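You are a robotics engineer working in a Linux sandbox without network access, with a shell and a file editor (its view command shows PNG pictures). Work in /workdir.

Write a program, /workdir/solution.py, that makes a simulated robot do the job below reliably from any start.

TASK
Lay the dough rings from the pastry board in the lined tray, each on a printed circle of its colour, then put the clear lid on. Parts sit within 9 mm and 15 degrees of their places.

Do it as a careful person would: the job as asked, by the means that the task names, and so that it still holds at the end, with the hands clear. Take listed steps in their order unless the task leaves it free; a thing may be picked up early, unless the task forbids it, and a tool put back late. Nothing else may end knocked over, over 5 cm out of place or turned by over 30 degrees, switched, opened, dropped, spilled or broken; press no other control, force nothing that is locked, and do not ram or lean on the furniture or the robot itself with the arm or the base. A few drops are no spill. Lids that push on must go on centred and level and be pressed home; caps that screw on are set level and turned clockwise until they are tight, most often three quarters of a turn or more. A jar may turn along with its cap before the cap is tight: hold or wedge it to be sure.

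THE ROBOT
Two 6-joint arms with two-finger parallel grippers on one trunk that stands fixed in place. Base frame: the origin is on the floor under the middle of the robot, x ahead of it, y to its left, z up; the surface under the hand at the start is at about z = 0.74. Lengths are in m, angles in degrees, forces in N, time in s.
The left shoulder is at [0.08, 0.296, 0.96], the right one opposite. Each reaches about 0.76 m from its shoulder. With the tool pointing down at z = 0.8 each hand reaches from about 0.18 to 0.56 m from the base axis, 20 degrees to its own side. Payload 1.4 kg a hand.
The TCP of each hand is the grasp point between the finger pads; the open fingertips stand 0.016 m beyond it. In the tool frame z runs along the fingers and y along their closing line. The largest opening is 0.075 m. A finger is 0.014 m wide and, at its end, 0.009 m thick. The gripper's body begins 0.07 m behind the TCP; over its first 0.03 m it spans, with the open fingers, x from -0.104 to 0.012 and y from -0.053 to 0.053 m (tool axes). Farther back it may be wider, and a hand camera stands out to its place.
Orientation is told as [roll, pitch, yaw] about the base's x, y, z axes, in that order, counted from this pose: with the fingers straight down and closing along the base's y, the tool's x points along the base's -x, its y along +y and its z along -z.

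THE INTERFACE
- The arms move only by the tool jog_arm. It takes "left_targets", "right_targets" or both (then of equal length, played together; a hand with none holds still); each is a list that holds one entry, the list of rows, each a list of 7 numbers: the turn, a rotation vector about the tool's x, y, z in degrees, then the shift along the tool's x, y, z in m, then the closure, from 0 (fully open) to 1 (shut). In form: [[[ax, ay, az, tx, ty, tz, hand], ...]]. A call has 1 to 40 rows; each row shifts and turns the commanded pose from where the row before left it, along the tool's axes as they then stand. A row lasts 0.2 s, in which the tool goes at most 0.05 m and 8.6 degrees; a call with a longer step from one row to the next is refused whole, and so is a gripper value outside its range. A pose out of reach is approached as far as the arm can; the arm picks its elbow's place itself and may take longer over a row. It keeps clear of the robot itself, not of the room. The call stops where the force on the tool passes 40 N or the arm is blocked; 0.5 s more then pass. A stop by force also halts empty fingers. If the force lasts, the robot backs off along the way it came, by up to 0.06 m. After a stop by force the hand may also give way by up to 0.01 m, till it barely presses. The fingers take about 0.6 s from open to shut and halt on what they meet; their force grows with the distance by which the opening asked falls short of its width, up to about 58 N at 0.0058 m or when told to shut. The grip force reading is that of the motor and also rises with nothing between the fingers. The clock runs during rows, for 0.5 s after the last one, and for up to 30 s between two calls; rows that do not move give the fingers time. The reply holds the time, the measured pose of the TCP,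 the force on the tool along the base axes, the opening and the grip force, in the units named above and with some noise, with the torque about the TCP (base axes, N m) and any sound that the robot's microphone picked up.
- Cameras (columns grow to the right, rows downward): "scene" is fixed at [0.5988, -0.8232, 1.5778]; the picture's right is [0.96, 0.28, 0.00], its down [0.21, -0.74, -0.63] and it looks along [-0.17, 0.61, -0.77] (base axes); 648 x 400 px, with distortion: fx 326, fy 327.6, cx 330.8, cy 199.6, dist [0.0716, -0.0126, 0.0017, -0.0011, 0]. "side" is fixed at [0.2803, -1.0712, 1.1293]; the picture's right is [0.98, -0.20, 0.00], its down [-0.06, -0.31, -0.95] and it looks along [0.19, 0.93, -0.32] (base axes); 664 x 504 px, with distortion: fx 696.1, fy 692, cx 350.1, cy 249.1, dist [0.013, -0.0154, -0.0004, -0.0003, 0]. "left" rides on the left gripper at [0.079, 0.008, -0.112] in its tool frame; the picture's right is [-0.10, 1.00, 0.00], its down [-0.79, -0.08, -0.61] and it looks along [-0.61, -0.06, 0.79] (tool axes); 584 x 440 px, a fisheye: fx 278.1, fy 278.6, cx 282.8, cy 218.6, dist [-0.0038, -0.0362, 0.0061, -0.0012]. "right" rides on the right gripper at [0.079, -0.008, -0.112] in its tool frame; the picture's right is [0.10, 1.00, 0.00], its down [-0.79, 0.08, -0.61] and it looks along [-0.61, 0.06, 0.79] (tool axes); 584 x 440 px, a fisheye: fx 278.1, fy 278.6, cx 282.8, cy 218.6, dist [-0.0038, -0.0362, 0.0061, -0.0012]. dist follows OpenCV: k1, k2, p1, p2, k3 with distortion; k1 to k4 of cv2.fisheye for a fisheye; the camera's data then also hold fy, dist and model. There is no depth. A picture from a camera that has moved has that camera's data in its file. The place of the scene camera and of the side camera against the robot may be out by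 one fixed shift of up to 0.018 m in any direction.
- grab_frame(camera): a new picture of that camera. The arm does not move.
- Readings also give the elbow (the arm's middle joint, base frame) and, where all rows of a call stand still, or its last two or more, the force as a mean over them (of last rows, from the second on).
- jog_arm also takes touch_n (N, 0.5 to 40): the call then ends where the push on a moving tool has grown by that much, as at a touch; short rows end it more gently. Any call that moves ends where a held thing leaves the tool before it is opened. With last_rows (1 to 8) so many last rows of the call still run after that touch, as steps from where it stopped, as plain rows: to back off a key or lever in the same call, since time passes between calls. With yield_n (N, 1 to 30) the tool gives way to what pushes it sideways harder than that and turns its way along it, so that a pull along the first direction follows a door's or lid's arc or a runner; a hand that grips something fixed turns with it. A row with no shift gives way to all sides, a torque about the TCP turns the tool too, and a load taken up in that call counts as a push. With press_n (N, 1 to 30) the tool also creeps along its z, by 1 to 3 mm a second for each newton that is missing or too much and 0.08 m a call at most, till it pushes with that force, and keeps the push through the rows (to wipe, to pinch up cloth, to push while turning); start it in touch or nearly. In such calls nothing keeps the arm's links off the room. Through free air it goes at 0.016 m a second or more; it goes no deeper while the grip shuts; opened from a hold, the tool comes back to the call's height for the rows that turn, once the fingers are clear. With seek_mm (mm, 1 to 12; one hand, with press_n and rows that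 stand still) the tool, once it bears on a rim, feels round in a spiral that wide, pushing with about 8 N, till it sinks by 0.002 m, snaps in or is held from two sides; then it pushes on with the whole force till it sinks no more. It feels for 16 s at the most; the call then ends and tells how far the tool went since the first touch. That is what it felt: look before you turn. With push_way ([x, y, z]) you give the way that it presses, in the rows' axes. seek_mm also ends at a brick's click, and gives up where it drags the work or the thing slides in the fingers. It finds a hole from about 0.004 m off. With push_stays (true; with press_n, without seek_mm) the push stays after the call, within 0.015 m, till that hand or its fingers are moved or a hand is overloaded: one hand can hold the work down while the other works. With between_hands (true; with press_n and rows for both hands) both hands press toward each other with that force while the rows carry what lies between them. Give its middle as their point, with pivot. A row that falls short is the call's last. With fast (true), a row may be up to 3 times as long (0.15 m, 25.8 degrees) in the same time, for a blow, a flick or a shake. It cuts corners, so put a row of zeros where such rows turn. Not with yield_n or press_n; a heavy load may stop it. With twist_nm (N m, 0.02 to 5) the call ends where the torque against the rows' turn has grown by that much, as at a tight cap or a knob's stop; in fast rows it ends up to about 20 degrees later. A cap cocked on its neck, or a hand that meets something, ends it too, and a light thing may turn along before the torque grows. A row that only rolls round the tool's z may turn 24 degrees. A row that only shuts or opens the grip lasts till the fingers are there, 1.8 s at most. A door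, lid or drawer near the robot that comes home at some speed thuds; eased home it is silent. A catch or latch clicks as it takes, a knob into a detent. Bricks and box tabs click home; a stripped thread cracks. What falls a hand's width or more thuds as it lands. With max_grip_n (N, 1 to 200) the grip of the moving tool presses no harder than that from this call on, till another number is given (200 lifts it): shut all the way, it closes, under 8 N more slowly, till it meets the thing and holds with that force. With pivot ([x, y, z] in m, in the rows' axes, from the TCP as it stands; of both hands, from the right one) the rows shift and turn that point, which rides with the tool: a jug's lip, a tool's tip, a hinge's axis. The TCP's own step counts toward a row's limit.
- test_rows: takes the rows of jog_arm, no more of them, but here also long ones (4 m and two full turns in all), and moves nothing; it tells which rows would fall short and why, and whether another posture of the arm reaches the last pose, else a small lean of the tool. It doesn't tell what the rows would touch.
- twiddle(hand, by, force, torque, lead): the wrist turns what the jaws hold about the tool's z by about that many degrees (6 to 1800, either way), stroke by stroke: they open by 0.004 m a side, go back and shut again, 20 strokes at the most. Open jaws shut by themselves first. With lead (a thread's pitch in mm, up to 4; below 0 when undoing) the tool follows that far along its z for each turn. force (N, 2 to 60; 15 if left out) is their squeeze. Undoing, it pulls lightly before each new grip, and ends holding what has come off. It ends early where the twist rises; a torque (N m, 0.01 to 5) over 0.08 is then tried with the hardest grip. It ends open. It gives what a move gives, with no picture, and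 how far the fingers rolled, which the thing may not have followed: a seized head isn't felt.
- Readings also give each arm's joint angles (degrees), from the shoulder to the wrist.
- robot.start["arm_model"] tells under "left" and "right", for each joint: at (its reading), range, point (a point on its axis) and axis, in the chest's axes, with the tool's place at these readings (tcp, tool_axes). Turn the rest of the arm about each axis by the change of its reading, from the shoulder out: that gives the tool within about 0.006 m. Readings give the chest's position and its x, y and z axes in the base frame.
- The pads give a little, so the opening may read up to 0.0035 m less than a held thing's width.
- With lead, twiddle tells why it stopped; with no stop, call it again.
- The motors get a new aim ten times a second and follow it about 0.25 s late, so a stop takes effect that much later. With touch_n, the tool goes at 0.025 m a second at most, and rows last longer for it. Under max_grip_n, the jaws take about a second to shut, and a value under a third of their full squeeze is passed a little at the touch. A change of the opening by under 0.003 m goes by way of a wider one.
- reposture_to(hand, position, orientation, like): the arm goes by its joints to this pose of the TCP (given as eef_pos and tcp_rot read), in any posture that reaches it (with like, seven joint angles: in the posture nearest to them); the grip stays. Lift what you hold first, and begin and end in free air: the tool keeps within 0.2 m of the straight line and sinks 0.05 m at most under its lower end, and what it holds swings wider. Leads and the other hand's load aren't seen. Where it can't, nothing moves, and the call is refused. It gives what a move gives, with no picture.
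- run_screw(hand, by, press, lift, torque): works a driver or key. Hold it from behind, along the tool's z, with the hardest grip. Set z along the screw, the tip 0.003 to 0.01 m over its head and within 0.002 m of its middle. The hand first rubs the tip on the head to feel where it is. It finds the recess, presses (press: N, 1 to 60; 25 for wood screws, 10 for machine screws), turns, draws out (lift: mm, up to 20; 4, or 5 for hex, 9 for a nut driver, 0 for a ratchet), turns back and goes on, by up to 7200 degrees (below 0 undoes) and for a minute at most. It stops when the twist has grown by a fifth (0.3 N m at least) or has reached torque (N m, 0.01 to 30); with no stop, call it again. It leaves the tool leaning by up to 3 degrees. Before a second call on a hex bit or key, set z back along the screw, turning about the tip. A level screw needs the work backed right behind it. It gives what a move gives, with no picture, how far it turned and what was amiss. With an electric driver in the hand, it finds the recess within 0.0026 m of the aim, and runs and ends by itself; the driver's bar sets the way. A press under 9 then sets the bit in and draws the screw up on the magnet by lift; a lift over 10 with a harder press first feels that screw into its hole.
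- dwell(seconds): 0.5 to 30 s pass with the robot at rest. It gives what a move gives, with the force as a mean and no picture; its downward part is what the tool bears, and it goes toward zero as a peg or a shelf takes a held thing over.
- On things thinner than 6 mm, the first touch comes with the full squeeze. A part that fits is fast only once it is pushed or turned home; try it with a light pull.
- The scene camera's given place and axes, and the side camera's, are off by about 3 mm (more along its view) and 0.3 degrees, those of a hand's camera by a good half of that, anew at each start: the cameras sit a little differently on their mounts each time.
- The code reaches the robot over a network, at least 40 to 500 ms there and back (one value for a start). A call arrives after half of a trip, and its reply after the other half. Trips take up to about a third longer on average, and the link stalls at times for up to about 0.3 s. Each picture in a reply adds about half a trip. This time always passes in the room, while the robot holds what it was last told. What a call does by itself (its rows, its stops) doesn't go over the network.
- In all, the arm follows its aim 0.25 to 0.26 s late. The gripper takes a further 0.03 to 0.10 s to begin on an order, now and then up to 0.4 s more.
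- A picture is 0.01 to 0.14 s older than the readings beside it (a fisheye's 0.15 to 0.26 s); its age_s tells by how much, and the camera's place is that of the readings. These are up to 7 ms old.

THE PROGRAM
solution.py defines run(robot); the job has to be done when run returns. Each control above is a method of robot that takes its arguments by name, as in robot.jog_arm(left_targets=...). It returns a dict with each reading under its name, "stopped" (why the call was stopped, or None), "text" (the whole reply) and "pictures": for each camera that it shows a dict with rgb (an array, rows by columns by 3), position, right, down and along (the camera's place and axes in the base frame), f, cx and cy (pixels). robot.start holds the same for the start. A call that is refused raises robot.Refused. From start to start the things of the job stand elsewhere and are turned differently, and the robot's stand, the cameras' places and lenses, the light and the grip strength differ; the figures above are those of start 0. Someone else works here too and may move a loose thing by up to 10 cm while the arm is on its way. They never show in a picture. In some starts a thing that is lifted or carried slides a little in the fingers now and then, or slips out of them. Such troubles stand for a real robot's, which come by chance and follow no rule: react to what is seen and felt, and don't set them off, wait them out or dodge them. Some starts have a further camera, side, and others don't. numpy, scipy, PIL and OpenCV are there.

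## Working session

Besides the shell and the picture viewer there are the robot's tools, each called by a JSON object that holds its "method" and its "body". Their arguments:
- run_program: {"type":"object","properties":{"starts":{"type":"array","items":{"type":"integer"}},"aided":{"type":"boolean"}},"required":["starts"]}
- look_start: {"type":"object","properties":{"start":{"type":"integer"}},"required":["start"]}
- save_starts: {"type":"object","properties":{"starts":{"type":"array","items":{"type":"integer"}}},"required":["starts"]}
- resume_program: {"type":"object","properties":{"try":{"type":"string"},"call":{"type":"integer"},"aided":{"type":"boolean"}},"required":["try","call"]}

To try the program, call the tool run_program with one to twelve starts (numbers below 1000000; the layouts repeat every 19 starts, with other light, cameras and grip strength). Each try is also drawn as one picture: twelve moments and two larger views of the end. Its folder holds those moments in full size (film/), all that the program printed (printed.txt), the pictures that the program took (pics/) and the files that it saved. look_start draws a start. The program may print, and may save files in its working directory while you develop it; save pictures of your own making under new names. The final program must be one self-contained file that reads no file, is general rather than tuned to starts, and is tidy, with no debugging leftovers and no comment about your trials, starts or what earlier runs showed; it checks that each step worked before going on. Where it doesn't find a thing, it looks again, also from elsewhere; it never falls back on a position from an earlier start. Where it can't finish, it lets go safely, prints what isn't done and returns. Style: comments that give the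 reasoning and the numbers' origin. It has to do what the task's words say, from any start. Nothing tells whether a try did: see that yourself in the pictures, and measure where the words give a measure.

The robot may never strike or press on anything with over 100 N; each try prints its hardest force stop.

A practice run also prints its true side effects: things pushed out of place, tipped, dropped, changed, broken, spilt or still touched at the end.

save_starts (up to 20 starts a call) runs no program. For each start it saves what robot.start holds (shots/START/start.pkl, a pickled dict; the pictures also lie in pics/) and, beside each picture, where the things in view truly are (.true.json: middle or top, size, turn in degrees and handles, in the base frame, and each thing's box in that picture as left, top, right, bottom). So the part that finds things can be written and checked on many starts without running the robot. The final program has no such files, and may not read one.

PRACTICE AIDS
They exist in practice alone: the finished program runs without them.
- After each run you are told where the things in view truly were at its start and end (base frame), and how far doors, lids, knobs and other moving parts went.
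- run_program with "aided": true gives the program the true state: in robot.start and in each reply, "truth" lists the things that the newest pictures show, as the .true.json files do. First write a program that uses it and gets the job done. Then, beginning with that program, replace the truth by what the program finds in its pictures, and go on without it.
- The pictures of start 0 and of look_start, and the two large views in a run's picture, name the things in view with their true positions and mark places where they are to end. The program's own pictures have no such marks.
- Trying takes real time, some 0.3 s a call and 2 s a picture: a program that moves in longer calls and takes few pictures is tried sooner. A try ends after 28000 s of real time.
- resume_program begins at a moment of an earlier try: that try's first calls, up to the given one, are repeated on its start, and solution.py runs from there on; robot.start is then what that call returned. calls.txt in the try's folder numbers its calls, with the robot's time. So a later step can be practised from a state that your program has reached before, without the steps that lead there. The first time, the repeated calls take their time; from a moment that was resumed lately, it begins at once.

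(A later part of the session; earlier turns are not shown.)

```bash
cd /workdir && ls && wc -l src/* && cat src/a_geometry.py
```

```text
build.sh
dev
pics
runs
shots
solution.py
src
start0
view
  185 src/a_geometry.py
  274 src/b_vision.py
  335 src/c_belief.py
  191 src/d_arm.py
  113 src/e_planner.py
  344 src/f_job.py
 1442 total
"""Lay the dough rings on the printed circles of their colour, then put the lid on the tray.

The arms are soft and their readings are off by some degrees, while the rings must go
between neighbours with a few millimetres to spare.  So the program
  * keeps one Kalman filter over each arm's errors and the places of tray and rings, fed by
    the hand cameras (Belief),
  * leads every joint by its friction lag and trims the last millimetres (Arm),
  * picks hand, yaw and tilt of each grasp for reach and clearance (Planner), and
  * always works from what it last saw, so a moved or lost ring is just another ring to lay (Job).
Lengths are in m and angles in radians, unless a name or comment says otherwise.
"""
import itertools

import cv2
import numpy as np
from scipy.spatial.transform import Rotation

DEG = np.pi / 180
UP = np.array([0.0, 0.0, 1.0])

# The arm's links and ranges, from robot.start["arm_model"] (its third joint is fixed and left out).
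COLUMN = np.array([0.06, 0.30, 0.96])   # where the left arm's first axis stands; the right is mirrored
SHOULDER, UPPER_ARM, FOREARM, WRIST = 0.02, 0.264, 0.2522, 0.074
STRAIGHT_ELBOW = 13.76 * DEG
TCP_FROM_WRIST = np.array([0.044, 0.0, 0.1664])
JOINT_LOW = np.array([-140, -85, 19, -87, 3, -117]) * DEG
JOINT_HIGH = np.array([140, 117, 174, 87, 177, 117]) * DEG

# The things' sizes, measured in the pictures.
TABLE_Z, BOARD_Z, TRAY_FLOOR_Z, TRAY_TOP_Z = 0.740, 0.749, 0.744, 0.782
RING_CORE, TUBE_WIDTH, TUBE_HEIGHT = 0.017, 0.0083, 0.0078   # a torus: its middle line and the tube's half axes
RING_RADIUS = RING_CORE + TUBE_WIDTH
CIRCLE_RADIUS = 0.026
TRAY_HALF = np.array([0.179, 0.1285])
TRAY_WALL = 0.034                        # from the outer rim in to the flat floor
CELLS = np.array([(column, row) for row in (-1, 0, 1) for column in range(-2, 3)], float)
CELL_PITCH = np.array([0.0587, 0.0643])
LID_HALF, LID_CORNER, LID_RIM = np.array([0.1793, 0.129]), 0.034, 0.0125
LID_LIP = 0.0095                         # from the underside of its lips up to the middle of its rim
HANDLE_HALF, HANDLE_TOP = np.array([0.0342, 0.0096]), 0.0245
COLOURS = ("plain", "cocoa", "pandan")

# The fingertips end 0.016 beyond the TCP; 7 mm short of that, the pads meet a lying ring at its waist.
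GRASP = np.array([0.0, 0.0, 0.009])
FULL_OPENING = 0.075


# ---------------------------------------------------------------- geometry

def unit(v):
    return v / (np.linalg.norm(v, axis=-1, keepdims=True) + 1e-12)


def ramp(x, zero, one):
    return np.clip((x - zero) / (one - zero), 0, 1)


def turn(axis, angle):
    """Rotation matrices about base axis 0, 1 or 2."""
    i, j = (axis + 1) % 3, (axis + 2) % 3
    m = np.zeros(np.shape(angle) + (3, 3))
    m[..., axis, axis] = 1
    m[..., i, i] = m[..., j, j] = np.cos(angle)
    m[..., j, i] = np.sin(angle)
    m[..., i, j] = -m[..., j, i]
    return m


def pose(rotation, position):
    m = np.zeros(np.shape(rotation)[:-2] + (4, 4))
    m[..., :3, :3], m[..., :3, 3], m[..., 3, 3] = rotation, position, 1
    return m


def small_pose(six):
    """A pose from a shift and a rotation vector."""
    return pose(Rotation.from_rotvec(six[3:]).as_matrix(), six[:3])


def carry(frame, points):
    """Points given in a frame (or in each of a stack of frames), in that frame's parent."""
    points = np.asarray(points, float)
    shift = frame[..., None, :3, 3] if points.ndim > 1 else frame[..., :3, 3]
    return points @ np.swapaxes(frame[..., :3, :3], -1, -2) + shift


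def heading(yaw, tilt, roll=0.0):
    """Tool axes with the fingers leaning from straight down by tilt, toward the direction yaw."""
    return turn(2, yaw) @ turn(1, np.pi - tilt) @ turn(2, roll)


def aim(point, rotation, held=GRASP):
    """The tool pose that puts the tool's point `held` on `point`."""
    return pose(rotation, point - rotation @ held)


def raised(frame, by):
    return pose(frame[..., :3, :3], frame[..., :3, 3] + by * UP)


def difference(a, b):
    """Rotation vector and shift from pose a to pose b, in a's axes."""
    step = np.linalg.inv(a) @ b
    return Rotation.from_matrix(step[:3, :3]).as_rotvec(), step[:3, 3]


def box_distance(points, box):
    """Signed distance in plan from a rectangle (middle, yaw, half sides)."""
    middle, yaw, half = box
    out = np.abs((points[..., :2] - middle) @ turn(2, yaw)[:2, :2]) - half
    return np.linalg.norm(np.maximum(out, 0), axis=-1) + np.minimum(out.max(-1), 0)


def column_of(side):
    """Foot of an arm's first axis; side is +1 for the right arm and -1 for the left."""
    return COLUMN * (1, -side, 1)


def forward(side, q):
    """Tool pose at joint angles q, and a point on each joint's axis with its direction."""
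    plane = turn(2, side * q[0])
    shoulder = column_of(side) + SHOULDER * plane[:, 0]
    elbow = shoulder + UPPER_ARM * (plane @ turn(1, q[1]))[:, 2]
    wrist = elbow + FOREARM * (plane @ turn(1, q[1] + q[2] - STRAIGHT_ELBOW))[:, 2]
    hand = plane @ turn(1, q[1] + q[2] + q[3])
    flange = wrist + WRIST * hand[:, 2]
    tool = hand @ turn(0, side * (q[4] - np.pi / 2)) @ turn(2, side * q[5])
    points = np.array([column_of(side), shoulder, elbow, wrist, flange, flange])
    axes = np.array([side * UP, *[plane[:, 1]] * 3, side * hand[:, 0], side * tool[:, 2]])
    return pose(tool, flange + tool @ TCP_FROM_WRIST), points, axes


def inverse(side, tool):
    """Joint angles for a tool pose (or a stack of them); out of reach, the elbow comes out straight."""
    flange = carry(tool, -TCP_FROM_WRIST) - column_of(side)
    azimuth = np.arctan2(flange[..., 1], flange[..., 0])
    m = turn(2, -azimuth) @ tool[..., :3, :3]
    pitch = np.arctan2(m[..., 0, 2], m[..., 2, 2]) % (2 * np.pi)
    out = np.hypot(flange[..., 0], flange[..., 1]) - SHOULDER - WRIST * np.sin(pitch)
    up = flange[..., 2] - WRIST * np.cos(pitch)
    bend = np.arccos(np.clip((out**2 + up**2 - UPPER_ARM**2 - FOREARM**2) / (2 * UPPER_ARM * FOREARM), -1, 1))
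    shoulder = np.arctan2(out, up) - np.arctan2(FOREARM * np.sin(bend), UPPER_ARM + FOREARM * np.cos(bend))
    elbow = bend + STRAIGHT_ELBOW
    return np.stack([side * azimuth, shoulder, elbow, pitch - shoulder - elbow,
                     np.pi / 2 - side * np.arcsin(m[..., 1, 2]), side * np.arctan2(m[..., 1, 0], m[..., 1, 1])], -1)


def joints_near(side, tool, q):
    """Joint angles for a read pose, close to q: near a straight elbow the pose alone tells them badly."""
    for _ in range(2):
        now, points, axes = forward(side, q)
        rotation, shift = (now[:3, :3] @ v for v in difference(now, tool))
        # Weights: the pose is read to 0.04 degrees and 0.15 mm, q is good to 0.3 degrees.
        slopes = np.c_[axes / (0.04 * DEG), np.cross(axes, now[:3, 3] - points) / 0.00015]
        miss = np.r_[rotation / (0.04 * DEG), shift / 0.00015]
        q = q + np.linalg.solve(slopes @ slopes.T + np.eye(6) / (0.3 * DEG) ** 2, slopes @ miss)
    return q


def between(side, a, b, share):
    """A pose part way from a to b; it swings round the arm's column, so it stays in reach and off the trunk."""
    ends = [complex(*(t[:2, 3] - column_of(side)[:2])) for t in (a, b)]
    radius = abs(ends[0]) + share * (abs(ends[1]) - abs(ends[0]))
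    azimuth = np.angle(ends[0]) + share * np.angle(ends[1] / ends[0])
    position = column_of(side) + radius * turn(2, azimuth)[:, 0]
    position[2] = a[2, 3] + share * (b[2, 3] - a[2, 3])
    return pose(a[:3, :3] @ Rotation.from_rotvec(share * difference(a, b)[0]).as_matrix(), position)


def finger_points(opening):
    """Corners of slices through both fingers, in tool axes: [finger, point, xyz].

    A finger is 14 by 9 mm at its end; the edge away from the camera flares by 42 degrees, up to the body.
    """
    slices = [(x, opening / 2 + y, 0.016 - back)
              for back in (0, 0.008, 0.016, 0.03, 0.045, 0.065, 0.086)
              for x in np.linspace(0.007, -min(0.007 + 0.9 * back + 3 * max(back - 0.045, 0), 0.104), 3)
              for y in (0, 0.009 + 0.22 * max(back - 0.025, 0))]
    return np.array([slices, np.multiply(slices, (1, -1, 1))])


# The gripper's body as the task gives it, and the camera: a cube of about 26 mm round its lens.
BODY_POINTS = np.array([(x, y, -0.07) for x in (-0.104, -0.046, 0.012) for y in (-0.053, 0, 0.053)])
CAMERA_CUBE = np.array(list(itertools.product((-0.013, 0.013), repeat=3)))
```

```bash
cd /workdir && cat src/b_vision.py
```

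```text
# ---------------------------------------------------------------- pictures

AROUND = np.linspace(0, 2 * np.pi, 48, endpoint=False)
SPOKES = np.stack([np.cos(AROUND), np.sin(AROUND), 0 * AROUND], -1)


def grey_of(rgb):
    """A camera's colour cast: the commonest (log R/G, log B/G) in a wide view, which is the grey table and wall."""
    pixels = rgb[::3, ::3].reshape(-1, 3).astype(float)
    pixels = pixels[(pixels.min(1) > 50) & (pixels.max(1) < 240)]
    if len(pixels) < 100:
        return np.zeros(2)
    chroma = np.log(pixels[:, [0, 2]] / pixels[:, [1]])
    mode = np.median(chroma, 0)
    for radius in (0.15, 0.1, 0.06, 0.06):
        distance = np.linalg.norm(chroma - mode, axis=1)
        mode = np.median(chroma[distance <= max(radius, distance.min())], 0)
    return mode


def robust_solve(rows, misses, usable, scale, stiffness):
    """Least squares that sheds misses well over `scale`; `stiffness` holds each unknown near zero."""
    weights = usable.astype(float)
    for width in (4, 3, 2, 1, 1, 1):
        weighted = rows * weights[:, None]
        solution = np.linalg.solve(weighted.T @ rows + np.diag(stiffness), weighted.T @ misses)
        left = misses - rows @ solution
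        weights = usable / (1 + (left / (width * scale)) ** 2) ** 2
    return solution, usable & (np.abs(left) < 1.5 * scale)


def peak_offsets(profiles, steps):
    """Where along each profile its highest value lies, refined by a parabola."""
    top = profiles[:, 1:-1].argmax(1) + 1
    before, at, after = (profiles[np.arange(len(top)), top + k] for k in (-1, 0, 1))
    refine = np.clip((before - after) / (2 * (before - 2 * at + after) - 1e-9), -1, 1)
    return steps[top] + refine * (steps[1] - steps[0])


def rounded_rectangle(half, corner, count):
    """Points round a rectangle with rounded corners, `count` on each side, and their outward normals."""
    points, normals = [], []
    for quarter in turn(2, np.arange(4) * np.pi / 2):
        inner = np.r_[np.abs(half @ quarter[:2, :2]) - corner, 0]
        for along, angle in [(a, 0) for a in np.linspace(-1, 1, count)] + [(1, 30 * DEG), (1, 60 * DEG)]:
            normals.append(quarter @ turn(2, angle)[:, 0])
            points.append(quarter @ (inner * (1, along, 0)) + corner * normals[-1])
    return np.array(points), np.array(normals)


def lid_edges():
    """The edges of the lid's blue parts (rim outside and inside, handle) in its own axes:
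    points, normals away from the blue, and the heights of each edge's foot and top."""
    parts = ((LID_HALF, LID_CORNER, 21, 1, -0.0007, 0.0007), (LID_HALF - LID_RIM, LID_CORNER - LID_RIM, 21, -1, -0.0007, 0.0007),
             (HANDLE_HALF, 0.004, 5, 1, 0.005, HANDLE_TOP))
    edges = []
    for half, corner, count, sign, foot, top in parts:
        points, normals = rounded_rectangle(half, corner, count)
        edges.append((points, sign * normals, np.tile((foot, top), (len(points), 1))))
    return [np.concatenate(column) for column in zip(*edges)]


class View:
    """One picture of a hand camera, with the camera's pose as far as it is known."""

    def __init__(self, picture, grey, camera):
        self.camera = camera
        self.focal = np.array([picture["f"], picture["fy"]])
        self.centre = np.array([picture["cx"], picture["cy"]])
        self.distortion = np.asarray(picture["dist"], float)
        rgb = cv2.GaussianBlur(picture["rgb"].astype(np.float32), (0, 0), 0.6) + 2
        self.log = np.log(rgb + 6)
        # Log colour ratios do not change with shadow.  Against grey, (red, blue) is about (.05, -.20) on
        # plain dough, (.33, -.26) on cocoa, (-.18, -.56) on pandan, (.16, -.25) on the board's wood
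        # and (-.5, .4) on the lid's rim.
        green = rgb[..., 1]
        red = np.log(rgb[..., 0] / green) - np.float32(grey[0])
        blue = np.log(rgb[..., 2] / green) - np.float32(grey[1])
        lit = ramp(green, 12, 26)
        bright = ramp(green / np.percentile(green, 70), 0.35, 0.6)
        self.dough = [
            ramp(red, 0.15, 0.07) * ramp(red, -0.1, -0.03) * ramp(blue, -0.06, -0.17) * ramp(blue, -0.42, -0.32) * bright,
            ramp(red, 0.19, 0.29) * ramp(blue, -0.5, -0.42) * ramp(blue, 0.1, 0.0) * lit,
            ramp(red, -0.02, -0.13) * ramp(blue, -0.2, -0.4) * lit]
        self.wood = ramp(red, 0.06, 0.11) * ramp(blue, -0.1, -0.17)
        self.blue = ramp(blue - red, 0.25, 0.65) * ramp(blue, 0.05, 0.25) * ramp(red, 0, -0.2) * lit
        # The fisheye's picture ends in a black rim at about 290 px from its middle.
        v, u = np.indices(green.shape)
        self.clear = (np.hypot(u - self.centre[0], v - self.centre[1]) < 1.03 * self.focal[0]).astype(np.float32)

    @property
    def eye(self):
        return self.camera[:3, 3]

    def project(self, points):
        local = (points - self.eye) @ self.camera[:3, :3]
        off_axis = np.hypot(local[..., 0], local[..., 1]) + 1e-12
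        angle = np.minimum(np.arctan2(off_axis, local[..., 2]), 1.5)
        bent = angle * np.polyval([*self.distortion[::-1], 1], angle**2)
        return local[..., :2] * (bent / off_axis)[..., None] * self.focal + self.centre

    def sample(self, image, points):
        pixels = self.project(points).astype(np.float32)
        return cv2.remap(np.asarray(image, np.float32), pixels[..., 0], pixels[..., 1], cv2.INTER_LINEAR)

    def hide(self, points):
        """Leave out the part of the picture that something with these corner points covers."""
        hull = cv2.convexHull(np.round(self.project(points)).astype(np.int32))
        cv2.fillConvexPoly(self.clear, hull, 0)
        cv2.polylines(self.clear, [hull], True, 0, 5)

    def slant(self, points):
        """Angle from the vertical under which the points are seen."""
        return np.arccos(unit(self.eye - points)[..., 2])

    def on_level(self, point, z):
        """Where the line of sight through a point meets the height z."""
        return self.eye + (point - self.eye) * (z - self.eye[2]) / (point[2] - self.eye[2])

    def plan_grid(self, z, cell):
        """Points at height z over what the camera sees steeply enough."""
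        extent = np.clip(1.8 * (self.eye[2] - z) + 0.04, 0.1, 0.6)
        reach = np.arange(-extent, extent, cell)
        return np.stack(np.broadcast_arrays(self.eye[0] + reach, self.eye[1] + reach[:, None], z), -1)

    def spots(self, images, z, bands, least):
        """Middles of round patterns in the plan view of each image at height z, as (image's index, point).

        bands lists the pattern as (inner radius, outer radius, weight of the mean over that band).
        """
        cell = 0.002
        grid = self.plan_grid(z, cell)
        clear = self.sample(self.clear, grid)
        radius = np.hypot(*np.mgrid[-18:19, -18:19]) * cell
        kernel = sum(weight * (band := (radius >= inner) & (radius < outer)) / band.sum() for inner, outer, weight in bands)
        found = []
        for index, image in enumerate(images):
            score = cv2.filter2D(self.sample(image, grid) * clear, -1, kernel)
            peaks = (score >= cv2.dilate(score, np.ones((17, 17)))) & (score > least)
            found += [(index, point) for point in grid[peaks][:30]]
        return found

    def ring_outline(self, middle, axis):
        """Points on the silhouette of a ring, and the silhouette's outward normals there."""
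        sight = unit(middle - self.eye)
        across = unit(np.cross(sight, self.camera[:3, 1]))
        normals = SPOKES[:, :1] * across + SPOKES[:, 1:2] * np.cross(sight, across)
        for _ in range(3):
            along = (normals @ axis)[:, None]
            flat = normals - along * axis
            tube = np.sqrt(TUBE_WIDTH**2 * (1 - along**2) + (TUBE_HEIGHT * along) ** 2)
            points = middle + RING_CORE * unit(flat) + (TUBE_WIDTH**2 * flat + TUBE_HEIGHT**2 * along * axis) / tube
            rays = unit(points - self.eye)
            normals = unit(normals - (normals * rays).sum(1, keepdims=True) * rays)
        return points, normals

    def fit_ring(self, colour, middle, axis=UP):
        """Fit a ring's silhouette near `middle`.  Gives its middle (the range comes from its size)
        and the share of the outline that agrees, or None."""
        steps = np.linspace(-0.006, 0.006, 31)
        for _ in range(3):
            points, normals = self.ring_outline(middle, axis)
            probes = points[:, None] + normals[:, None] * steps[:, None]
            dough = self.sample(self.dough[colour], probes)
            fall = cv2.GaussianBlur(-np.gradient(dough, axis=1), (9, 1), 1.5)
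            usable = ((dough[:, :10].mean(1) > 0.4) & (dough[:, -6:].mean(1) < 0.35)
                      & (self.sample(self.clear, probes[:, 10:21]).min(1) > 0.5))
            if usable.sum() < 14:
                return None
            distance = np.linalg.norm(middle - self.eye)
            shift, agree = robust_solve(normals, peak_offsets(fall, steps), usable,
                                        0.0005 + 0.5 * distance / self.focal[0], np.full(3, 0.002))
            middle = middle + shift
        # An outline seen from one side only would trade place against size.
        if np.linalg.norm(SPOKES[agree].sum(0)) > 0.55 * agree.sum():
            return None
        return middle, agree.mean()

    def dough_at(self, colour, middle):
        """How much of a ring's top shows its colour, or None where that can't be seen."""
        top = (middle + RING_CORE * SPOKES)[None]
        if self.sample(self.clear, top).mean() < 0.8:
            return None
        return self.sample(self.dough[colour], top).mean()

    def rings(self, expected):
        """All rings in view as (colour, middle, share of the outline seen); `expected` are further places to try."""
        bands = ((0.011, 0.023, 1), (0, 0.005, -0.3), (0.029, 0.036, -0.7))
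        found = []
        for colour, seed in self.spots(self.dough, BOARD_Z + 0.004, bands, 0.3) + expected:
            limit = 80 * DEG if np.linalg.norm(seed - self.eye) < 0.25 else 68 * DEG
            if self.slant(seed) > limit or any(np.linalg.norm(self.on_level(f[1], seed[2]) - seed) < 0.02 for f in found):
                continue
            fit = self.fit_ring(colour, seed)
            if fit and fit[1] > 0.4 and 0.85 < np.linalg.norm(fit[0] - self.eye) / np.linalg.norm(seed - self.eye) < 1.2:
                found.append((colour, *fit))
        return found

    def fit_circle(self, middle):
        """Fit a printed circle near `middle`: its colour, middle and the share of its line seen, or None."""
        steps, radius = np.linspace(-0.004, 0.004, 33), CIRCLE_RADIUS
        for _ in range(3):
            probes = middle + SPOKES[:, None] * (radius + steps[:, None])
            # All three inks are dark in blue, and the paper is bright.
            ink = cv2.GaussianBlur(-self.sample(self.log[..., 2], probes), (17, 1), 3)
            usable = ((ink.max(1) > ink[:, 0] + 0.08) & (ink.max(1) > ink[:, -1] + 0.04)
                      & (self.sample(self.clear, probes).min(1) > 0.5))
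            if usable.sum() < 24:
                return None
            shift, agree = robust_solve(np.c_[SPOKES[:, :2], np.ones(len(SPOKES))], peak_offsets(ink, steps),
                                        usable, 0.0007, np.full(3, 0.01))
            middle, radius = middle + (*shift[:2], 0), radius + shift[2]
        if agree.mean() < 0.6 or abs(radius / CIRCLE_RADIUS - 1) > 0.12:
            return None
        line, paper = self.sample(self.log, middle + SPOKES[agree] * np.array([radius, 0.6 * radius])[:, None, None])
        red, green, blue = np.median(paper - line, 0)   # what the ink takes from the paper's light
        colour = 2 if red > green else 0 if green < 0.55 * blue else 1
        return (colour, middle, agree.mean()) if blue > 0.1 else None

    def circles(self, rings):
        """All printed circles in view that no ring lies on."""
        lines = np.minimum(cv2.morphologyEx(self.log[..., 2], cv2.MORPH_BLACKHAT, np.ones((11, 11))), 0.3)
        covered = [self.on_level(middle, TRAY_FLOOR_Z + TUBE_HEIGHT) for _, middle, _ in rings]
        found = []
        for _, seed in self.spots([lines], TRAY_FLOOR_Z, ((0.024, 0.028, 1), (0.009, 0.02, -1)), 0.07):
            free = all(np.linalg.norm(seed - c) > 0.04 for c in covered)
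            if free and self.slant(seed) < 62 * DEG and (fit := self.fit_circle(seed)):
                found.append(fit)
        return found

    def spot_lid(self, z):
        """The pose at which a lid at height z best covers the blue in the picture, or None."""
        cell = 0.004
        grid = self.plan_grid(z, cell)
        blue = self.sample(self.blue * self.clear, grid)
        around = np.stack(np.mgrid[-60:61, -60:61][::-1], -1) * cell
        best = 0.3, None
        for yaw in np.arange(-90, 90, 3) * DEG:
            edge = box_distance(around, (0, yaw, LID_HALF - LID_CORNER)) - LID_CORNER
            parts = ((np.abs(edge + LID_RIM / 2) < 0.005, 0.8), (box_distance(around, (0, yaw, HANDLE_HALF)) < 0, 0.2),
                     ((edge < -0.035) & (edge > -0.09), -1))
            score = cv2.filter2D(blue, -1, sum(weight * part / part.sum() for part, weight in parts),
                                 borderType=cv2.BORDER_CONSTANT)
            if score.max() > best[0]:
                best = score.max(), pose(turn(2, yaw), grid.reshape(-1, 3)[score.argmax()])
        return best[1]

    def fit_lid(self, lid, doubt):
        """Fit the lid's edges near a pose that may be off by `doubt` (shift and turn, in the lid's axes).
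        Gives the pose, or None if the edges in view don't agree with it."""
        points, normals, heights = lid_edges()
        guess = lid
        for span in (0.012, 0.009, 0.005, 0.004, 0.004):
            eye = carry(np.linalg.inv(lid), self.eye)
            # An edge that faces the camera shows its foot, one that faces away its top.
            at = points + np.where(((eye - points) * normals).sum(1) > 0, *heights.T)[:, None] * UP
            steps = np.linspace(-span, span, 41)
            probes = carry(lid, at[:, None] + normals[:, None] * steps[:, None])
            fall = cv2.GaussianBlur(-np.gradient(self.sample(self.blue, probes), axis=1), (9, 1), 1.5)
            in_view = self.sample(self.clear, probes).min(1) > 0.5
            usable = in_view & (fall.max(1) > 0.06)
            # What an edge's picture measures is the shift across both the edge and the line of sight.
            across = unit(np.cross(np.cross(UP, normals), at - eye))
            misses = peak_offsets(fall, steps) * (across * normals).sum(1)
            rotation, shift = difference(guess, lid)
            rows, so_far = np.c_[across, np.cross(at, across)], np.r_[shift, rotation]
            # Neighbouring points err together, so each counts as no better than 2 mm against the doubt.
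            step, agree = robust_solve(rows, misses + rows @ so_far, usable, 0.0004 + span / 8, (0.002 / np.array(doubt)) ** 2)
            lid = guess @ small_pose(step)
        if agree.sum() < max(40, 0.5 * in_view.sum()) or (np.abs(normals[agree, :2]) > 0.8).sum(0).min() < 4:
            return None
        return lid
```

```bash
cd /workdir && cat src/c_belief.py
```

```text
# ---------------------------------------------------------------- what is known

# An arm's errors, six numbers each: joint offsets; sag per metre of the hand's lever; backlash;
# a wobble that changes as the joints move; the arm's seat and the camera's seat (shift, turn).
OFFSET, SAG, BACKLASH, WOBBLE, SEAT, MOUNT = (slice(6 * k, 6 * k + 6) for k in range(6))
WOBBLE_SIZE = np.array([0.06, 0.08, 0.08, 0.1, 0.1, 0.1]) * DEG
ERROR_MEAN = np.r_[np.zeros(6), np.array([0, 1.8, 0, 2, 2, 0]) * DEG,
                   np.array([-0.14, -0.06, -0.03, -0.06, -0.11, -0.1]) * DEG, np.zeros(18)]
ERROR_SIZE = np.r_[np.full(6, 2.5 * DEG), np.array([0, 1.5, 1.5, 3, 3, 0]) * DEG, np.full(6, 0.05 * DEG), WOBBLE_SIZE,
                   0.012, 0.012, 0.008, np.full(3, 0.8 * DEG), np.full(3, 0.001), np.full(3, 0.2 * DEG)]
TRAY = slice(72, 77)   # x, y, yaw and the circles' two pitches follow both arms' errors in the filter's state


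class Ring:
    """A ring that has been seen; its place is kept by the Belief."""

    def __init__(self, colour):
        self.colour = colour
        self.failures = 0   # tries with it that went wrong
        self.layings = 0    # times that it was set down


class Belief:
    """An extended Kalman filter over the arms' errors, the tray's pose and the rings' places."""

    def __init__(self):
        self.state = np.r_[ERROR_MEAN, ERROR_MEAN, 0, 0, 0, CELL_PITCH]
        self.spread = np.diag(np.r_[ERROR_SIZE, ERROR_SIZE, 0, 0, 0, 0.0003, 0.0003] ** 2)
        self.rings = []
        self.cell_colours = None   # None while the tray's place is unknown
        self.tray_hint = None      # where circles were last seen
        self.lost_at = None        # where a ring last went missing
        self.board = None
        self.outermost = COLUMN[1]   # how far to the left rings have lain
        x, y = np.meshgrid(np.arange(0.16, 0.9, 0.004), np.arange(-0.6, 0.7, 0.004))
        self.table_grid = np.stack([x, y, np.full_like(x, BOARD_Z)], -1)
        self.wood = np.zeros(x.shape)

    # -- arms

    @staticmethod
    def part(side):
        return slice(0, 36) if side > 0 else slice(36, 72)

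    def joint_errors(self, side, q, last_way):
        """True less read joint angles, and the hand's lever about each joint."""
        errors = self.state[self.part(side)]
        tool, points, axes = forward(side, q)
        lever = -np.cross(axes, carry(tool, (-0.04, 0, -0.09)) - points)[:, 2]
        return errors[OFFSET] + errors[SAG] * lever + errors[BACKLASH] * last_way + errors[WOBBLE], lever

    def seat(self, side):
        column = pose(np.eye(3), column_of(side))
        return column @ small_pose(self.state[self.part(side)][SEAT]) @ np.linalg.inv(column)

    def tool(self, side, q, last_way):
        """Where the tool truly is at the readings q."""
        return self.seat(side) @ forward(side, q + self.joint_errors(side, q, last_way)[0])[0]

    def readings_for(self, side, tool):
        """The joint readings, backlash aside, at which the tool is truly at this pose (or these like poses)."""
        true = inverse(side, np.linalg.inv(self.seat(side)) @ tool)
        q = np.median(true.reshape(-1, 6), 0) - self.state[self.part(side)][OFFSET]
        return true - self.joint_errors(side, q, 0)[0]

    def mount(self, arm):
        return arm.mount @ small_pose(self.state[self.part(arm.side)][MOUNT])

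    def camera(self, arm):
        return self.tool(arm.side, arm.q, arm.last_way) @ self.mount(arm)

    def camera_motions(self, arm):
        """How the camera turns and shifts (about the base's origin) with each of the arm's errors."""
        errors, lever = self.joint_errors(arm.side, arm.q, arm.last_way)
        _, points, axes = forward(arm.side, arm.q + errors)
        seat, camera = self.seat(arm.side), self.camera(arm)
        axes = axes @ seat[:3, :3].T
        joints = np.c_[axes, np.cross(carry(seat, points), axes)]

        def free(own_axes, about):
            return np.r_[np.c_[np.zeros((3, 3)), own_axes], np.c_[own_axes, np.cross(about, own_axes)]]

        return np.r_[joints, joints * lever[:, None], joints * arm.last_way[:, None], joints,
                     free(np.eye(3), column_of(arm.side)), free(camera[:3, :3].T, camera[:3, 3])]

    def arm_moved(self, side, travel):
        """The wobble forgets its value over some 8 degrees of a joint's travel."""
        index = np.arange(len(self.state))[self.part(side)][WOBBLE]
        keep = np.exp(-(travel + 0.1 * DEG) / (8 * DEG))
        self.state[index] *= keep
        self.spread[index] *= keep[:, None]
        self.spread[:, index] *= keep
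        self.spread[index, index] += (1 - keep**2) * WOBBLE_SIZE**2

    # -- things

    def slot(self, ring):
        return TRAY.stop + 3 * self.rings.index(ring) + np.arange(3)

    def place(self, ring):
        return self.state[self.slot(ring)]

    def loosen(self, index, by):
        self.spread[index, index] += np.square(by)

    def add(self, ring, place, doubt):
        self.rings.append(ring)
        self.state = np.r_[self.state, place]
        self.spread = np.pad(self.spread, (0, 3))
        self.loosen(self.slot(ring), doubt)
        self.outermost = max(self.outermost, place[1])

    def forget(self, ring):
        keep = np.delete(np.arange(len(self.state)), self.slot(ring))
        self.state, self.spread = self.state[keep], self.spread[np.ix_(keep, keep)]
        self.rings.remove(ring)

    def hand_was_at(self, point):
        """Fingers may have nudged what lies near them."""
        for ring in self.rings:
            if np.linalg.norm(self.place(ring) - point) < 0.095:
                self.loosen(self.slot(ring), (0.0015, 0.0015, 0.0002))
        self.loosen(TRAY.start + np.arange(3), (0.0002, 0.0002, 0.001))

    def cells(self):
        x, y, yaw, *pitch = self.state[TRAY]
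        return carry(pose(turn(2, yaw), (x, y, TRAY_FLOOR_Z)), np.c_[CELLS * pitch, np.zeros(len(CELLS))])

    def tray_box(self):
        return self.state[TRAY][:2], self.state[TRAY][2], TRAY_HALF

    def level_at(self, point):
        """Height of what a ring at this place lies on, and whether it is well clear of any step."""
        if self.cell_colours is not None and (inside := -box_distance(point, self.tray_box())) > 0:
            return TRAY_FLOOR_Z, inside > TRAY_WALL + 0.02
        inside = -box_distance(point, self.board) if self.board else -1
        return (BOARD_Z if inside > 0 else TABLE_Z), not -0.03 < inside < 0.01

    def correct(self, rows, misses, noise):
        """The Kalman update for misses = rows @ (truth - state) + noise; gives the step and the new spread."""
        cross = self.spread @ rows.T
        gain = np.linalg.solve(rows @ cross + np.diag(noise**2), cross.T).T
        spread = self.spread - gain @ cross.T
        return gain @ misses, (spread + spread.T) / 2

    def rest_rings(self):
        """Rings on the table and on the board lie at known heights, which ties down the plane."""
        for ring in self.rings:
            place, z = self.place(ring), self.slot(ring)[2]
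            level, flat = self.level_at(place)
            miss = level + TUBE_HEIGHT - place[2]
            if flat and level != TRAY_FLOOR_Z and abs(miss) < 0.002 + 2 * np.sqrt(self.spread[z, z]):
                step, self.spread = self.correct(np.eye(len(self.state))[[z]], np.array([miss]), np.array([0.0007]))
                self.state += step

    # -- pictures

    def predict(self, arm, view, marks):
        """Pixels of the marks (rings, or numbers of cells), their slopes against the state, and their noise."""
        view.camera = self.camera(arm)
        cells, motions = self.cells(), self.camera_motions(arm)
        points = np.array([self.place(m) if isinstance(m, Ring) else cells[m] for m in marks])
        pixels = view.project(points)
        slopes = np.swapaxes(view.project(points[:, None] + 1e-6 * np.eye(3)) - pixels[:, None], 1, 2) / 1e-6
        rows = np.zeros((len(marks), 2, len(self.state)))
        plan = turn(2, self.state[TRAY][2])[:, :2]
        for row, mark, point, slope in zip(rows, marks, points, slopes):
            row[:, self.part(arm.side)] = -slope @ (np.cross(motions[:, :3], point) + motions[:, 3:]).T
            if isinstance(mark, Ring):
                row[:, self.slot(mark)] = slope
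            else:
                row[:, TRAY] = slope @ np.c_[np.eye(3)[:, :2], np.cross(UP, point - cells.mean(0)), plan * CELLS[mark]]
        # A fit is good to a third of a pixel, plus a little for the shape: dough is less true than print.
        shape = np.array([0.0005 if isinstance(m, Ring) else 0.0002 for m in marks])
        noise = np.hypot(0.35, shape * view.focal[0] / np.linalg.norm(points - view.eye, axis=1))
        return pixels, rows.reshape(2 * len(marks), -1), np.repeat(noise, 2)

    def match(self, arm, view, marks, allowed, pixels):
        """Pair marks with found pixels.  The errors of one picture go together, so each likely first pair
        is tried, and the others are added one by one given those before.  Gives {mark's index: pixel's index}."""
        if not allowed.any():
            return {}
        expected, rows, noise = self.predict(arm, view, marks)
        count = np.arange(len(marks))

        def odds(mean, spread, open_pairs):
            blocks = spread.reshape(len(marks), 2, len(marks), 2)[count, :, count] + 1e-9 * np.eye(2)
            miss = pixels - mean.reshape(-1, 1, 2)
            far = np.einsum("mpi,mij,mpj->mp", miss, np.linalg.inv(blocks), miss)
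            # Against a stray find, of which there is about one in a picture of 10^5 px.
            log_odds = np.log(1e5 / (2 * np.pi)) - 0.5 * (far + np.log(np.abs(np.linalg.det(blocks)))[:, None])
            return np.where(open_pairs & (far < 20), log_odds, -np.inf)

        start = expected.ravel(), rows @ self.spread @ rows.T + np.diag(noise**2), allowed
        first = odds(*start)
        best, tried = (0, {}), set()
        for pair in zip(*np.unravel_index(np.argsort(-first, axis=None)[:60], first.shape)):
            if pair in tried:
                continue
            (mean, spread, open_pairs), table, total, pairs = start, first, 0, {}
            while table[pair] > 0:
                total, pairs[pair[0]] = total + table[pair], pair[1]
                own = slice(2 * pair[0], 2 * pair[0] + 2)
                gain = spread[:, own] @ np.linalg.inv(spread[own, own])
                mean, spread = mean + gain @ (pixels[pair[1]] - mean[own]), spread - gain @ spread[own]
                open_pairs = open_pairs.copy()
                open_pairs[pair[0]] = open_pairs[:, pair[1]] = False
                table = odds(mean, spread, open_pairs)
                pair = np.unravel_index(table.argmax(), table.shape)
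            tried.update(pairs.items())
            best = max(best, (total, pairs), key=lambda entry: entry[0])
        return best[1]

    def surprise(self, arm, view, marks, pixels):
        """The squared Mahalanobis distance of the found pixels from the expected ones."""
        if not marks:
            return 0
        expected, rows, noise = self.predict(arm, view, marks)
        miss = (pixels - expected).ravel()
        return miss @ np.linalg.solve(rows @ self.spread @ rows.T + np.diag(noise**2), miss)

    def absorb(self, arm, view, marks, pixels):
        """An iterated update, since the first errors of some degrees are too large for one linear step."""
        if not marks:
            return
        before = self.state.copy()
        for _ in range(3):
            expected, rows, noise = self.predict(arm, view, marks)
            step, spread = self.correct(rows, (np.array(pixels) - expected).ravel() + rows @ (self.state - before), noise)
            self.state = before + step
        self.spread = spread
        view.camera = self.camera(arm)

    def find_tray(self, view, circles, rings):
        """Lay the grid of 5 by 3 cells over the circles (and the rings on them) seen in one picture.
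        It counts only if both outer columns and all rows show, else it could be off by a whole cell."""
        points = np.array([view.on_level(f[1], TRAY_FLOOR_Z + lift)[:2] @ (1, 1j)
                           for finds, lift in ((circles, 0), (rings, TUBE_HEIGHT)) for f in finds])
        if len(points) < 10:
            return False
        colours, grid = np.array([f[0] for f in circles + rings]), (CELLS * CELL_PITCH) @ (1, 1j)
        turned = np.exp(1j * np.arange(-90, 90, 2) * DEG)[:, None, None] * (grid - grid[:, None])
        guesses = (points[:, None, None, None] + turned).reshape(-1, len(grid))
        score = sum(np.maximum(0, 0.015 - np.abs(guesses - point).min(1)) for point in points)
        distance = np.abs(guesses[score.argmax()][:, None] - points)
        cell, find = np.nonzero(distance < 0.015)
        if len(cell) < 10 or np.ptp(CELLS[cell, 0]) < 4 or len(set(CELLS[cell, 1])) < 3:
            return False
        rows = [np.bincount(colours[find[CELLS[cell, 1] == row]]).argmax() for row in (-1, 0, 1)]
        (middle, way), *_ = np.linalg.lstsq(np.c_[np.ones(len(cell)), grid[cell]], points[find], rcond=None)
        if len(set(rows)) < 3 or np.abs(middle + way * grid[cell] - points[find]).mean() > 0.005:
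            return False
        self.cell_colours = np.repeat(rows, 5)
        self.state[TRAY][:3] = middle.real, middle.imag, np.angle(way)
        self.loosen(TRAY.start + np.arange(3), (0.01, 0.01, 0.05))
        return True

    def see(self, arm, view):
        """Take in one picture: the arm's errors, the tray, rings that are new, moved or gone, and the board."""
        rings = view.rings([(ring.colour, self.place(ring)) for ring in self.rings])
        circles = view.circles(rings)
        finds, seen_from = rings + circles, view.camera
        pixels = view.project(np.reshape([f[1] for f in finds], (-1, 3)))
        fresh = self.cell_colours is None and self.find_tray(view, circles, rings)
        marks = list(self.rings) + ([] if self.cell_colours is None else list(range(len(CELLS))))
        kinds = [m.colour if isinstance(m, Ring) else 3 + self.cell_colours[m] for m in marks]
        allowed = np.equal.outer(kinds, [f[0] + 3 * (k >= len(rings)) for k, f in enumerate(finds)])
        # Now and then a joint gives more than the model says, so pairing allows for three times the wobble.
        wobble, usual = np.arange(len(self.state))[self.part(arm.side)][WOBBLE], self.spread.copy()
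        self.loosen(wobble, 3 * WOBBLE_SIZE)
        pairs = self.match(arm, view, marks, allowed, pixels)
        paired, paired_pixels = [marks[m] for m in pairs], pixels[list(pairs.values())]
        self.spread = usual
        if self.surprise(arm, view, paired, paired_pixels) > 20 + 3 * len(pairs):
            self.loosen(wobble, 3 * WOBBLE_SIZE)
        if fresh:   # its place came from this very picture, so it says nothing about the arm
            self.loosen(TRAY.start + np.arange(3), (0.1, 0.1, 0.3))
        self.absorb(arm, view, paired, paired_pixels)

        shift = view.camera @ np.linalg.inv(seen_from)
        strays = [(k, f[0], carry(shift, f[1]), f[2]) for k, f in enumerate(finds) if k not in pairs.values()]
        stray_circles = [view.on_level(point, TRAY_FLOOR_Z) for k, _, point, _ in strays if k >= len(rings)]
        unseen = {ring: self.place(ring) for k, ring in enumerate(self.rings) if k not in pairs}
        self.sort_out_rings(arm, view, list(unseen), [(*s[1:], pixels[s[0]]) for s in strays if s[0] < len(rings)])
        if self.cell_colours is not None:
            # Circles where there should be none, or several laid rings gone at once: the tray has been moved.
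            stray_circles = [c for c in stray_circles if np.linalg.norm(self.cells() - c, axis=1).min() > 0.007]
            gone = [p for ring, p in unseen.items() if box_distance(p, self.tray_box()) < 0
                    and (ring not in self.rings or np.linalg.norm(self.place(ring) - p) > 0.007)]
            if len(stray_circles) >= 2 or len(gone) >= 3:
                self.cell_colours, self.tray_hint = None, self.cells().mean(0)
        if len(stray_circles) >= 5:
            self.tray_hint = np.median(stray_circles, 0)
        self.map_board(view)

    def sort_out_rings(self, arm, view, unseen, strays):
        """Enter rings that were found where none was expected, and drop those that are plainly gone."""
        new, pixels = [], []
        for colour, point, share, pixel in strays:
            place = view.on_level(point, BOARD_Z + 0.004)
            place = view.on_level(point, self.level_at(place)[0] + TUBE_HEIGHT)
            if share < 0.55 or view.slant(place) > 62 * DEG:
                continue
            near = [ring for ring in self.rings if ring.colour == colour and np.linalg.norm(self.place(ring) - place) < 0.03]
            if any(ring not in unseen for ring in near):
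                continue
            ring = near[0] if near else Ring(colour)
            if near:
                self.forget(ring)
                unseen.remove(ring)
            self.add(ring, place, (0.1, 0.1, 0.004 if self.level_at(place)[1] and self.board else 0.007))
            new.append(ring)
            pixels.append(pixel)
        self.absorb(arm, view, new, pixels)
        for ring in unseen:
            dough = view.dough_at(ring.colour, self.place(ring))
            crowded = any(np.linalg.norm(self.place(ring) - self.place(other)) < 0.03 and other.colour == ring.colour
                          for other in self.rings if other is not ring and other not in unseen)
            if crowded or dough is not None and dough < 0.15 and view.slant(self.place(ring)) < 55 * DEG:
                self.lost_at = self.place(ring)
                self.forget(ring)

    def map_board(self, view):
        """Keep a plan of where wood shows, newer pictures counting more, and box its largest patch."""
        bare = view.clear * (cv2.dilate(np.max(view.dough, 0), np.ones((5, 5))) < 0.5)
        weight = 0.5 * view.sample(bare, self.table_grid) * (view.slant(self.table_grid) < 55 * DEG)
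        self.wood += weight * (view.sample(view.wood, self.table_grid) - self.wood)
        patch = cv2.morphologyEx((self.wood > 0.45).astype(np.uint8), cv2.MORPH_OPEN, np.ones((3, 3)))
        _, labels, stats, _ = cv2.connectedComponentsWithStats(patch)
        areas = stats[1:, cv2.CC_STAT_AREA]
        if len(areas) and areas.max() > 1000:   # 13 cm square, in cells of 4 mm
            middle, sides, angle = cv2.minAreaRect(self.table_grid[labels == areas.argmax() + 1][:, :2].astype(np.float32))
            self.board = np.array(middle), angle * DEG, np.array(sides) / 2
```

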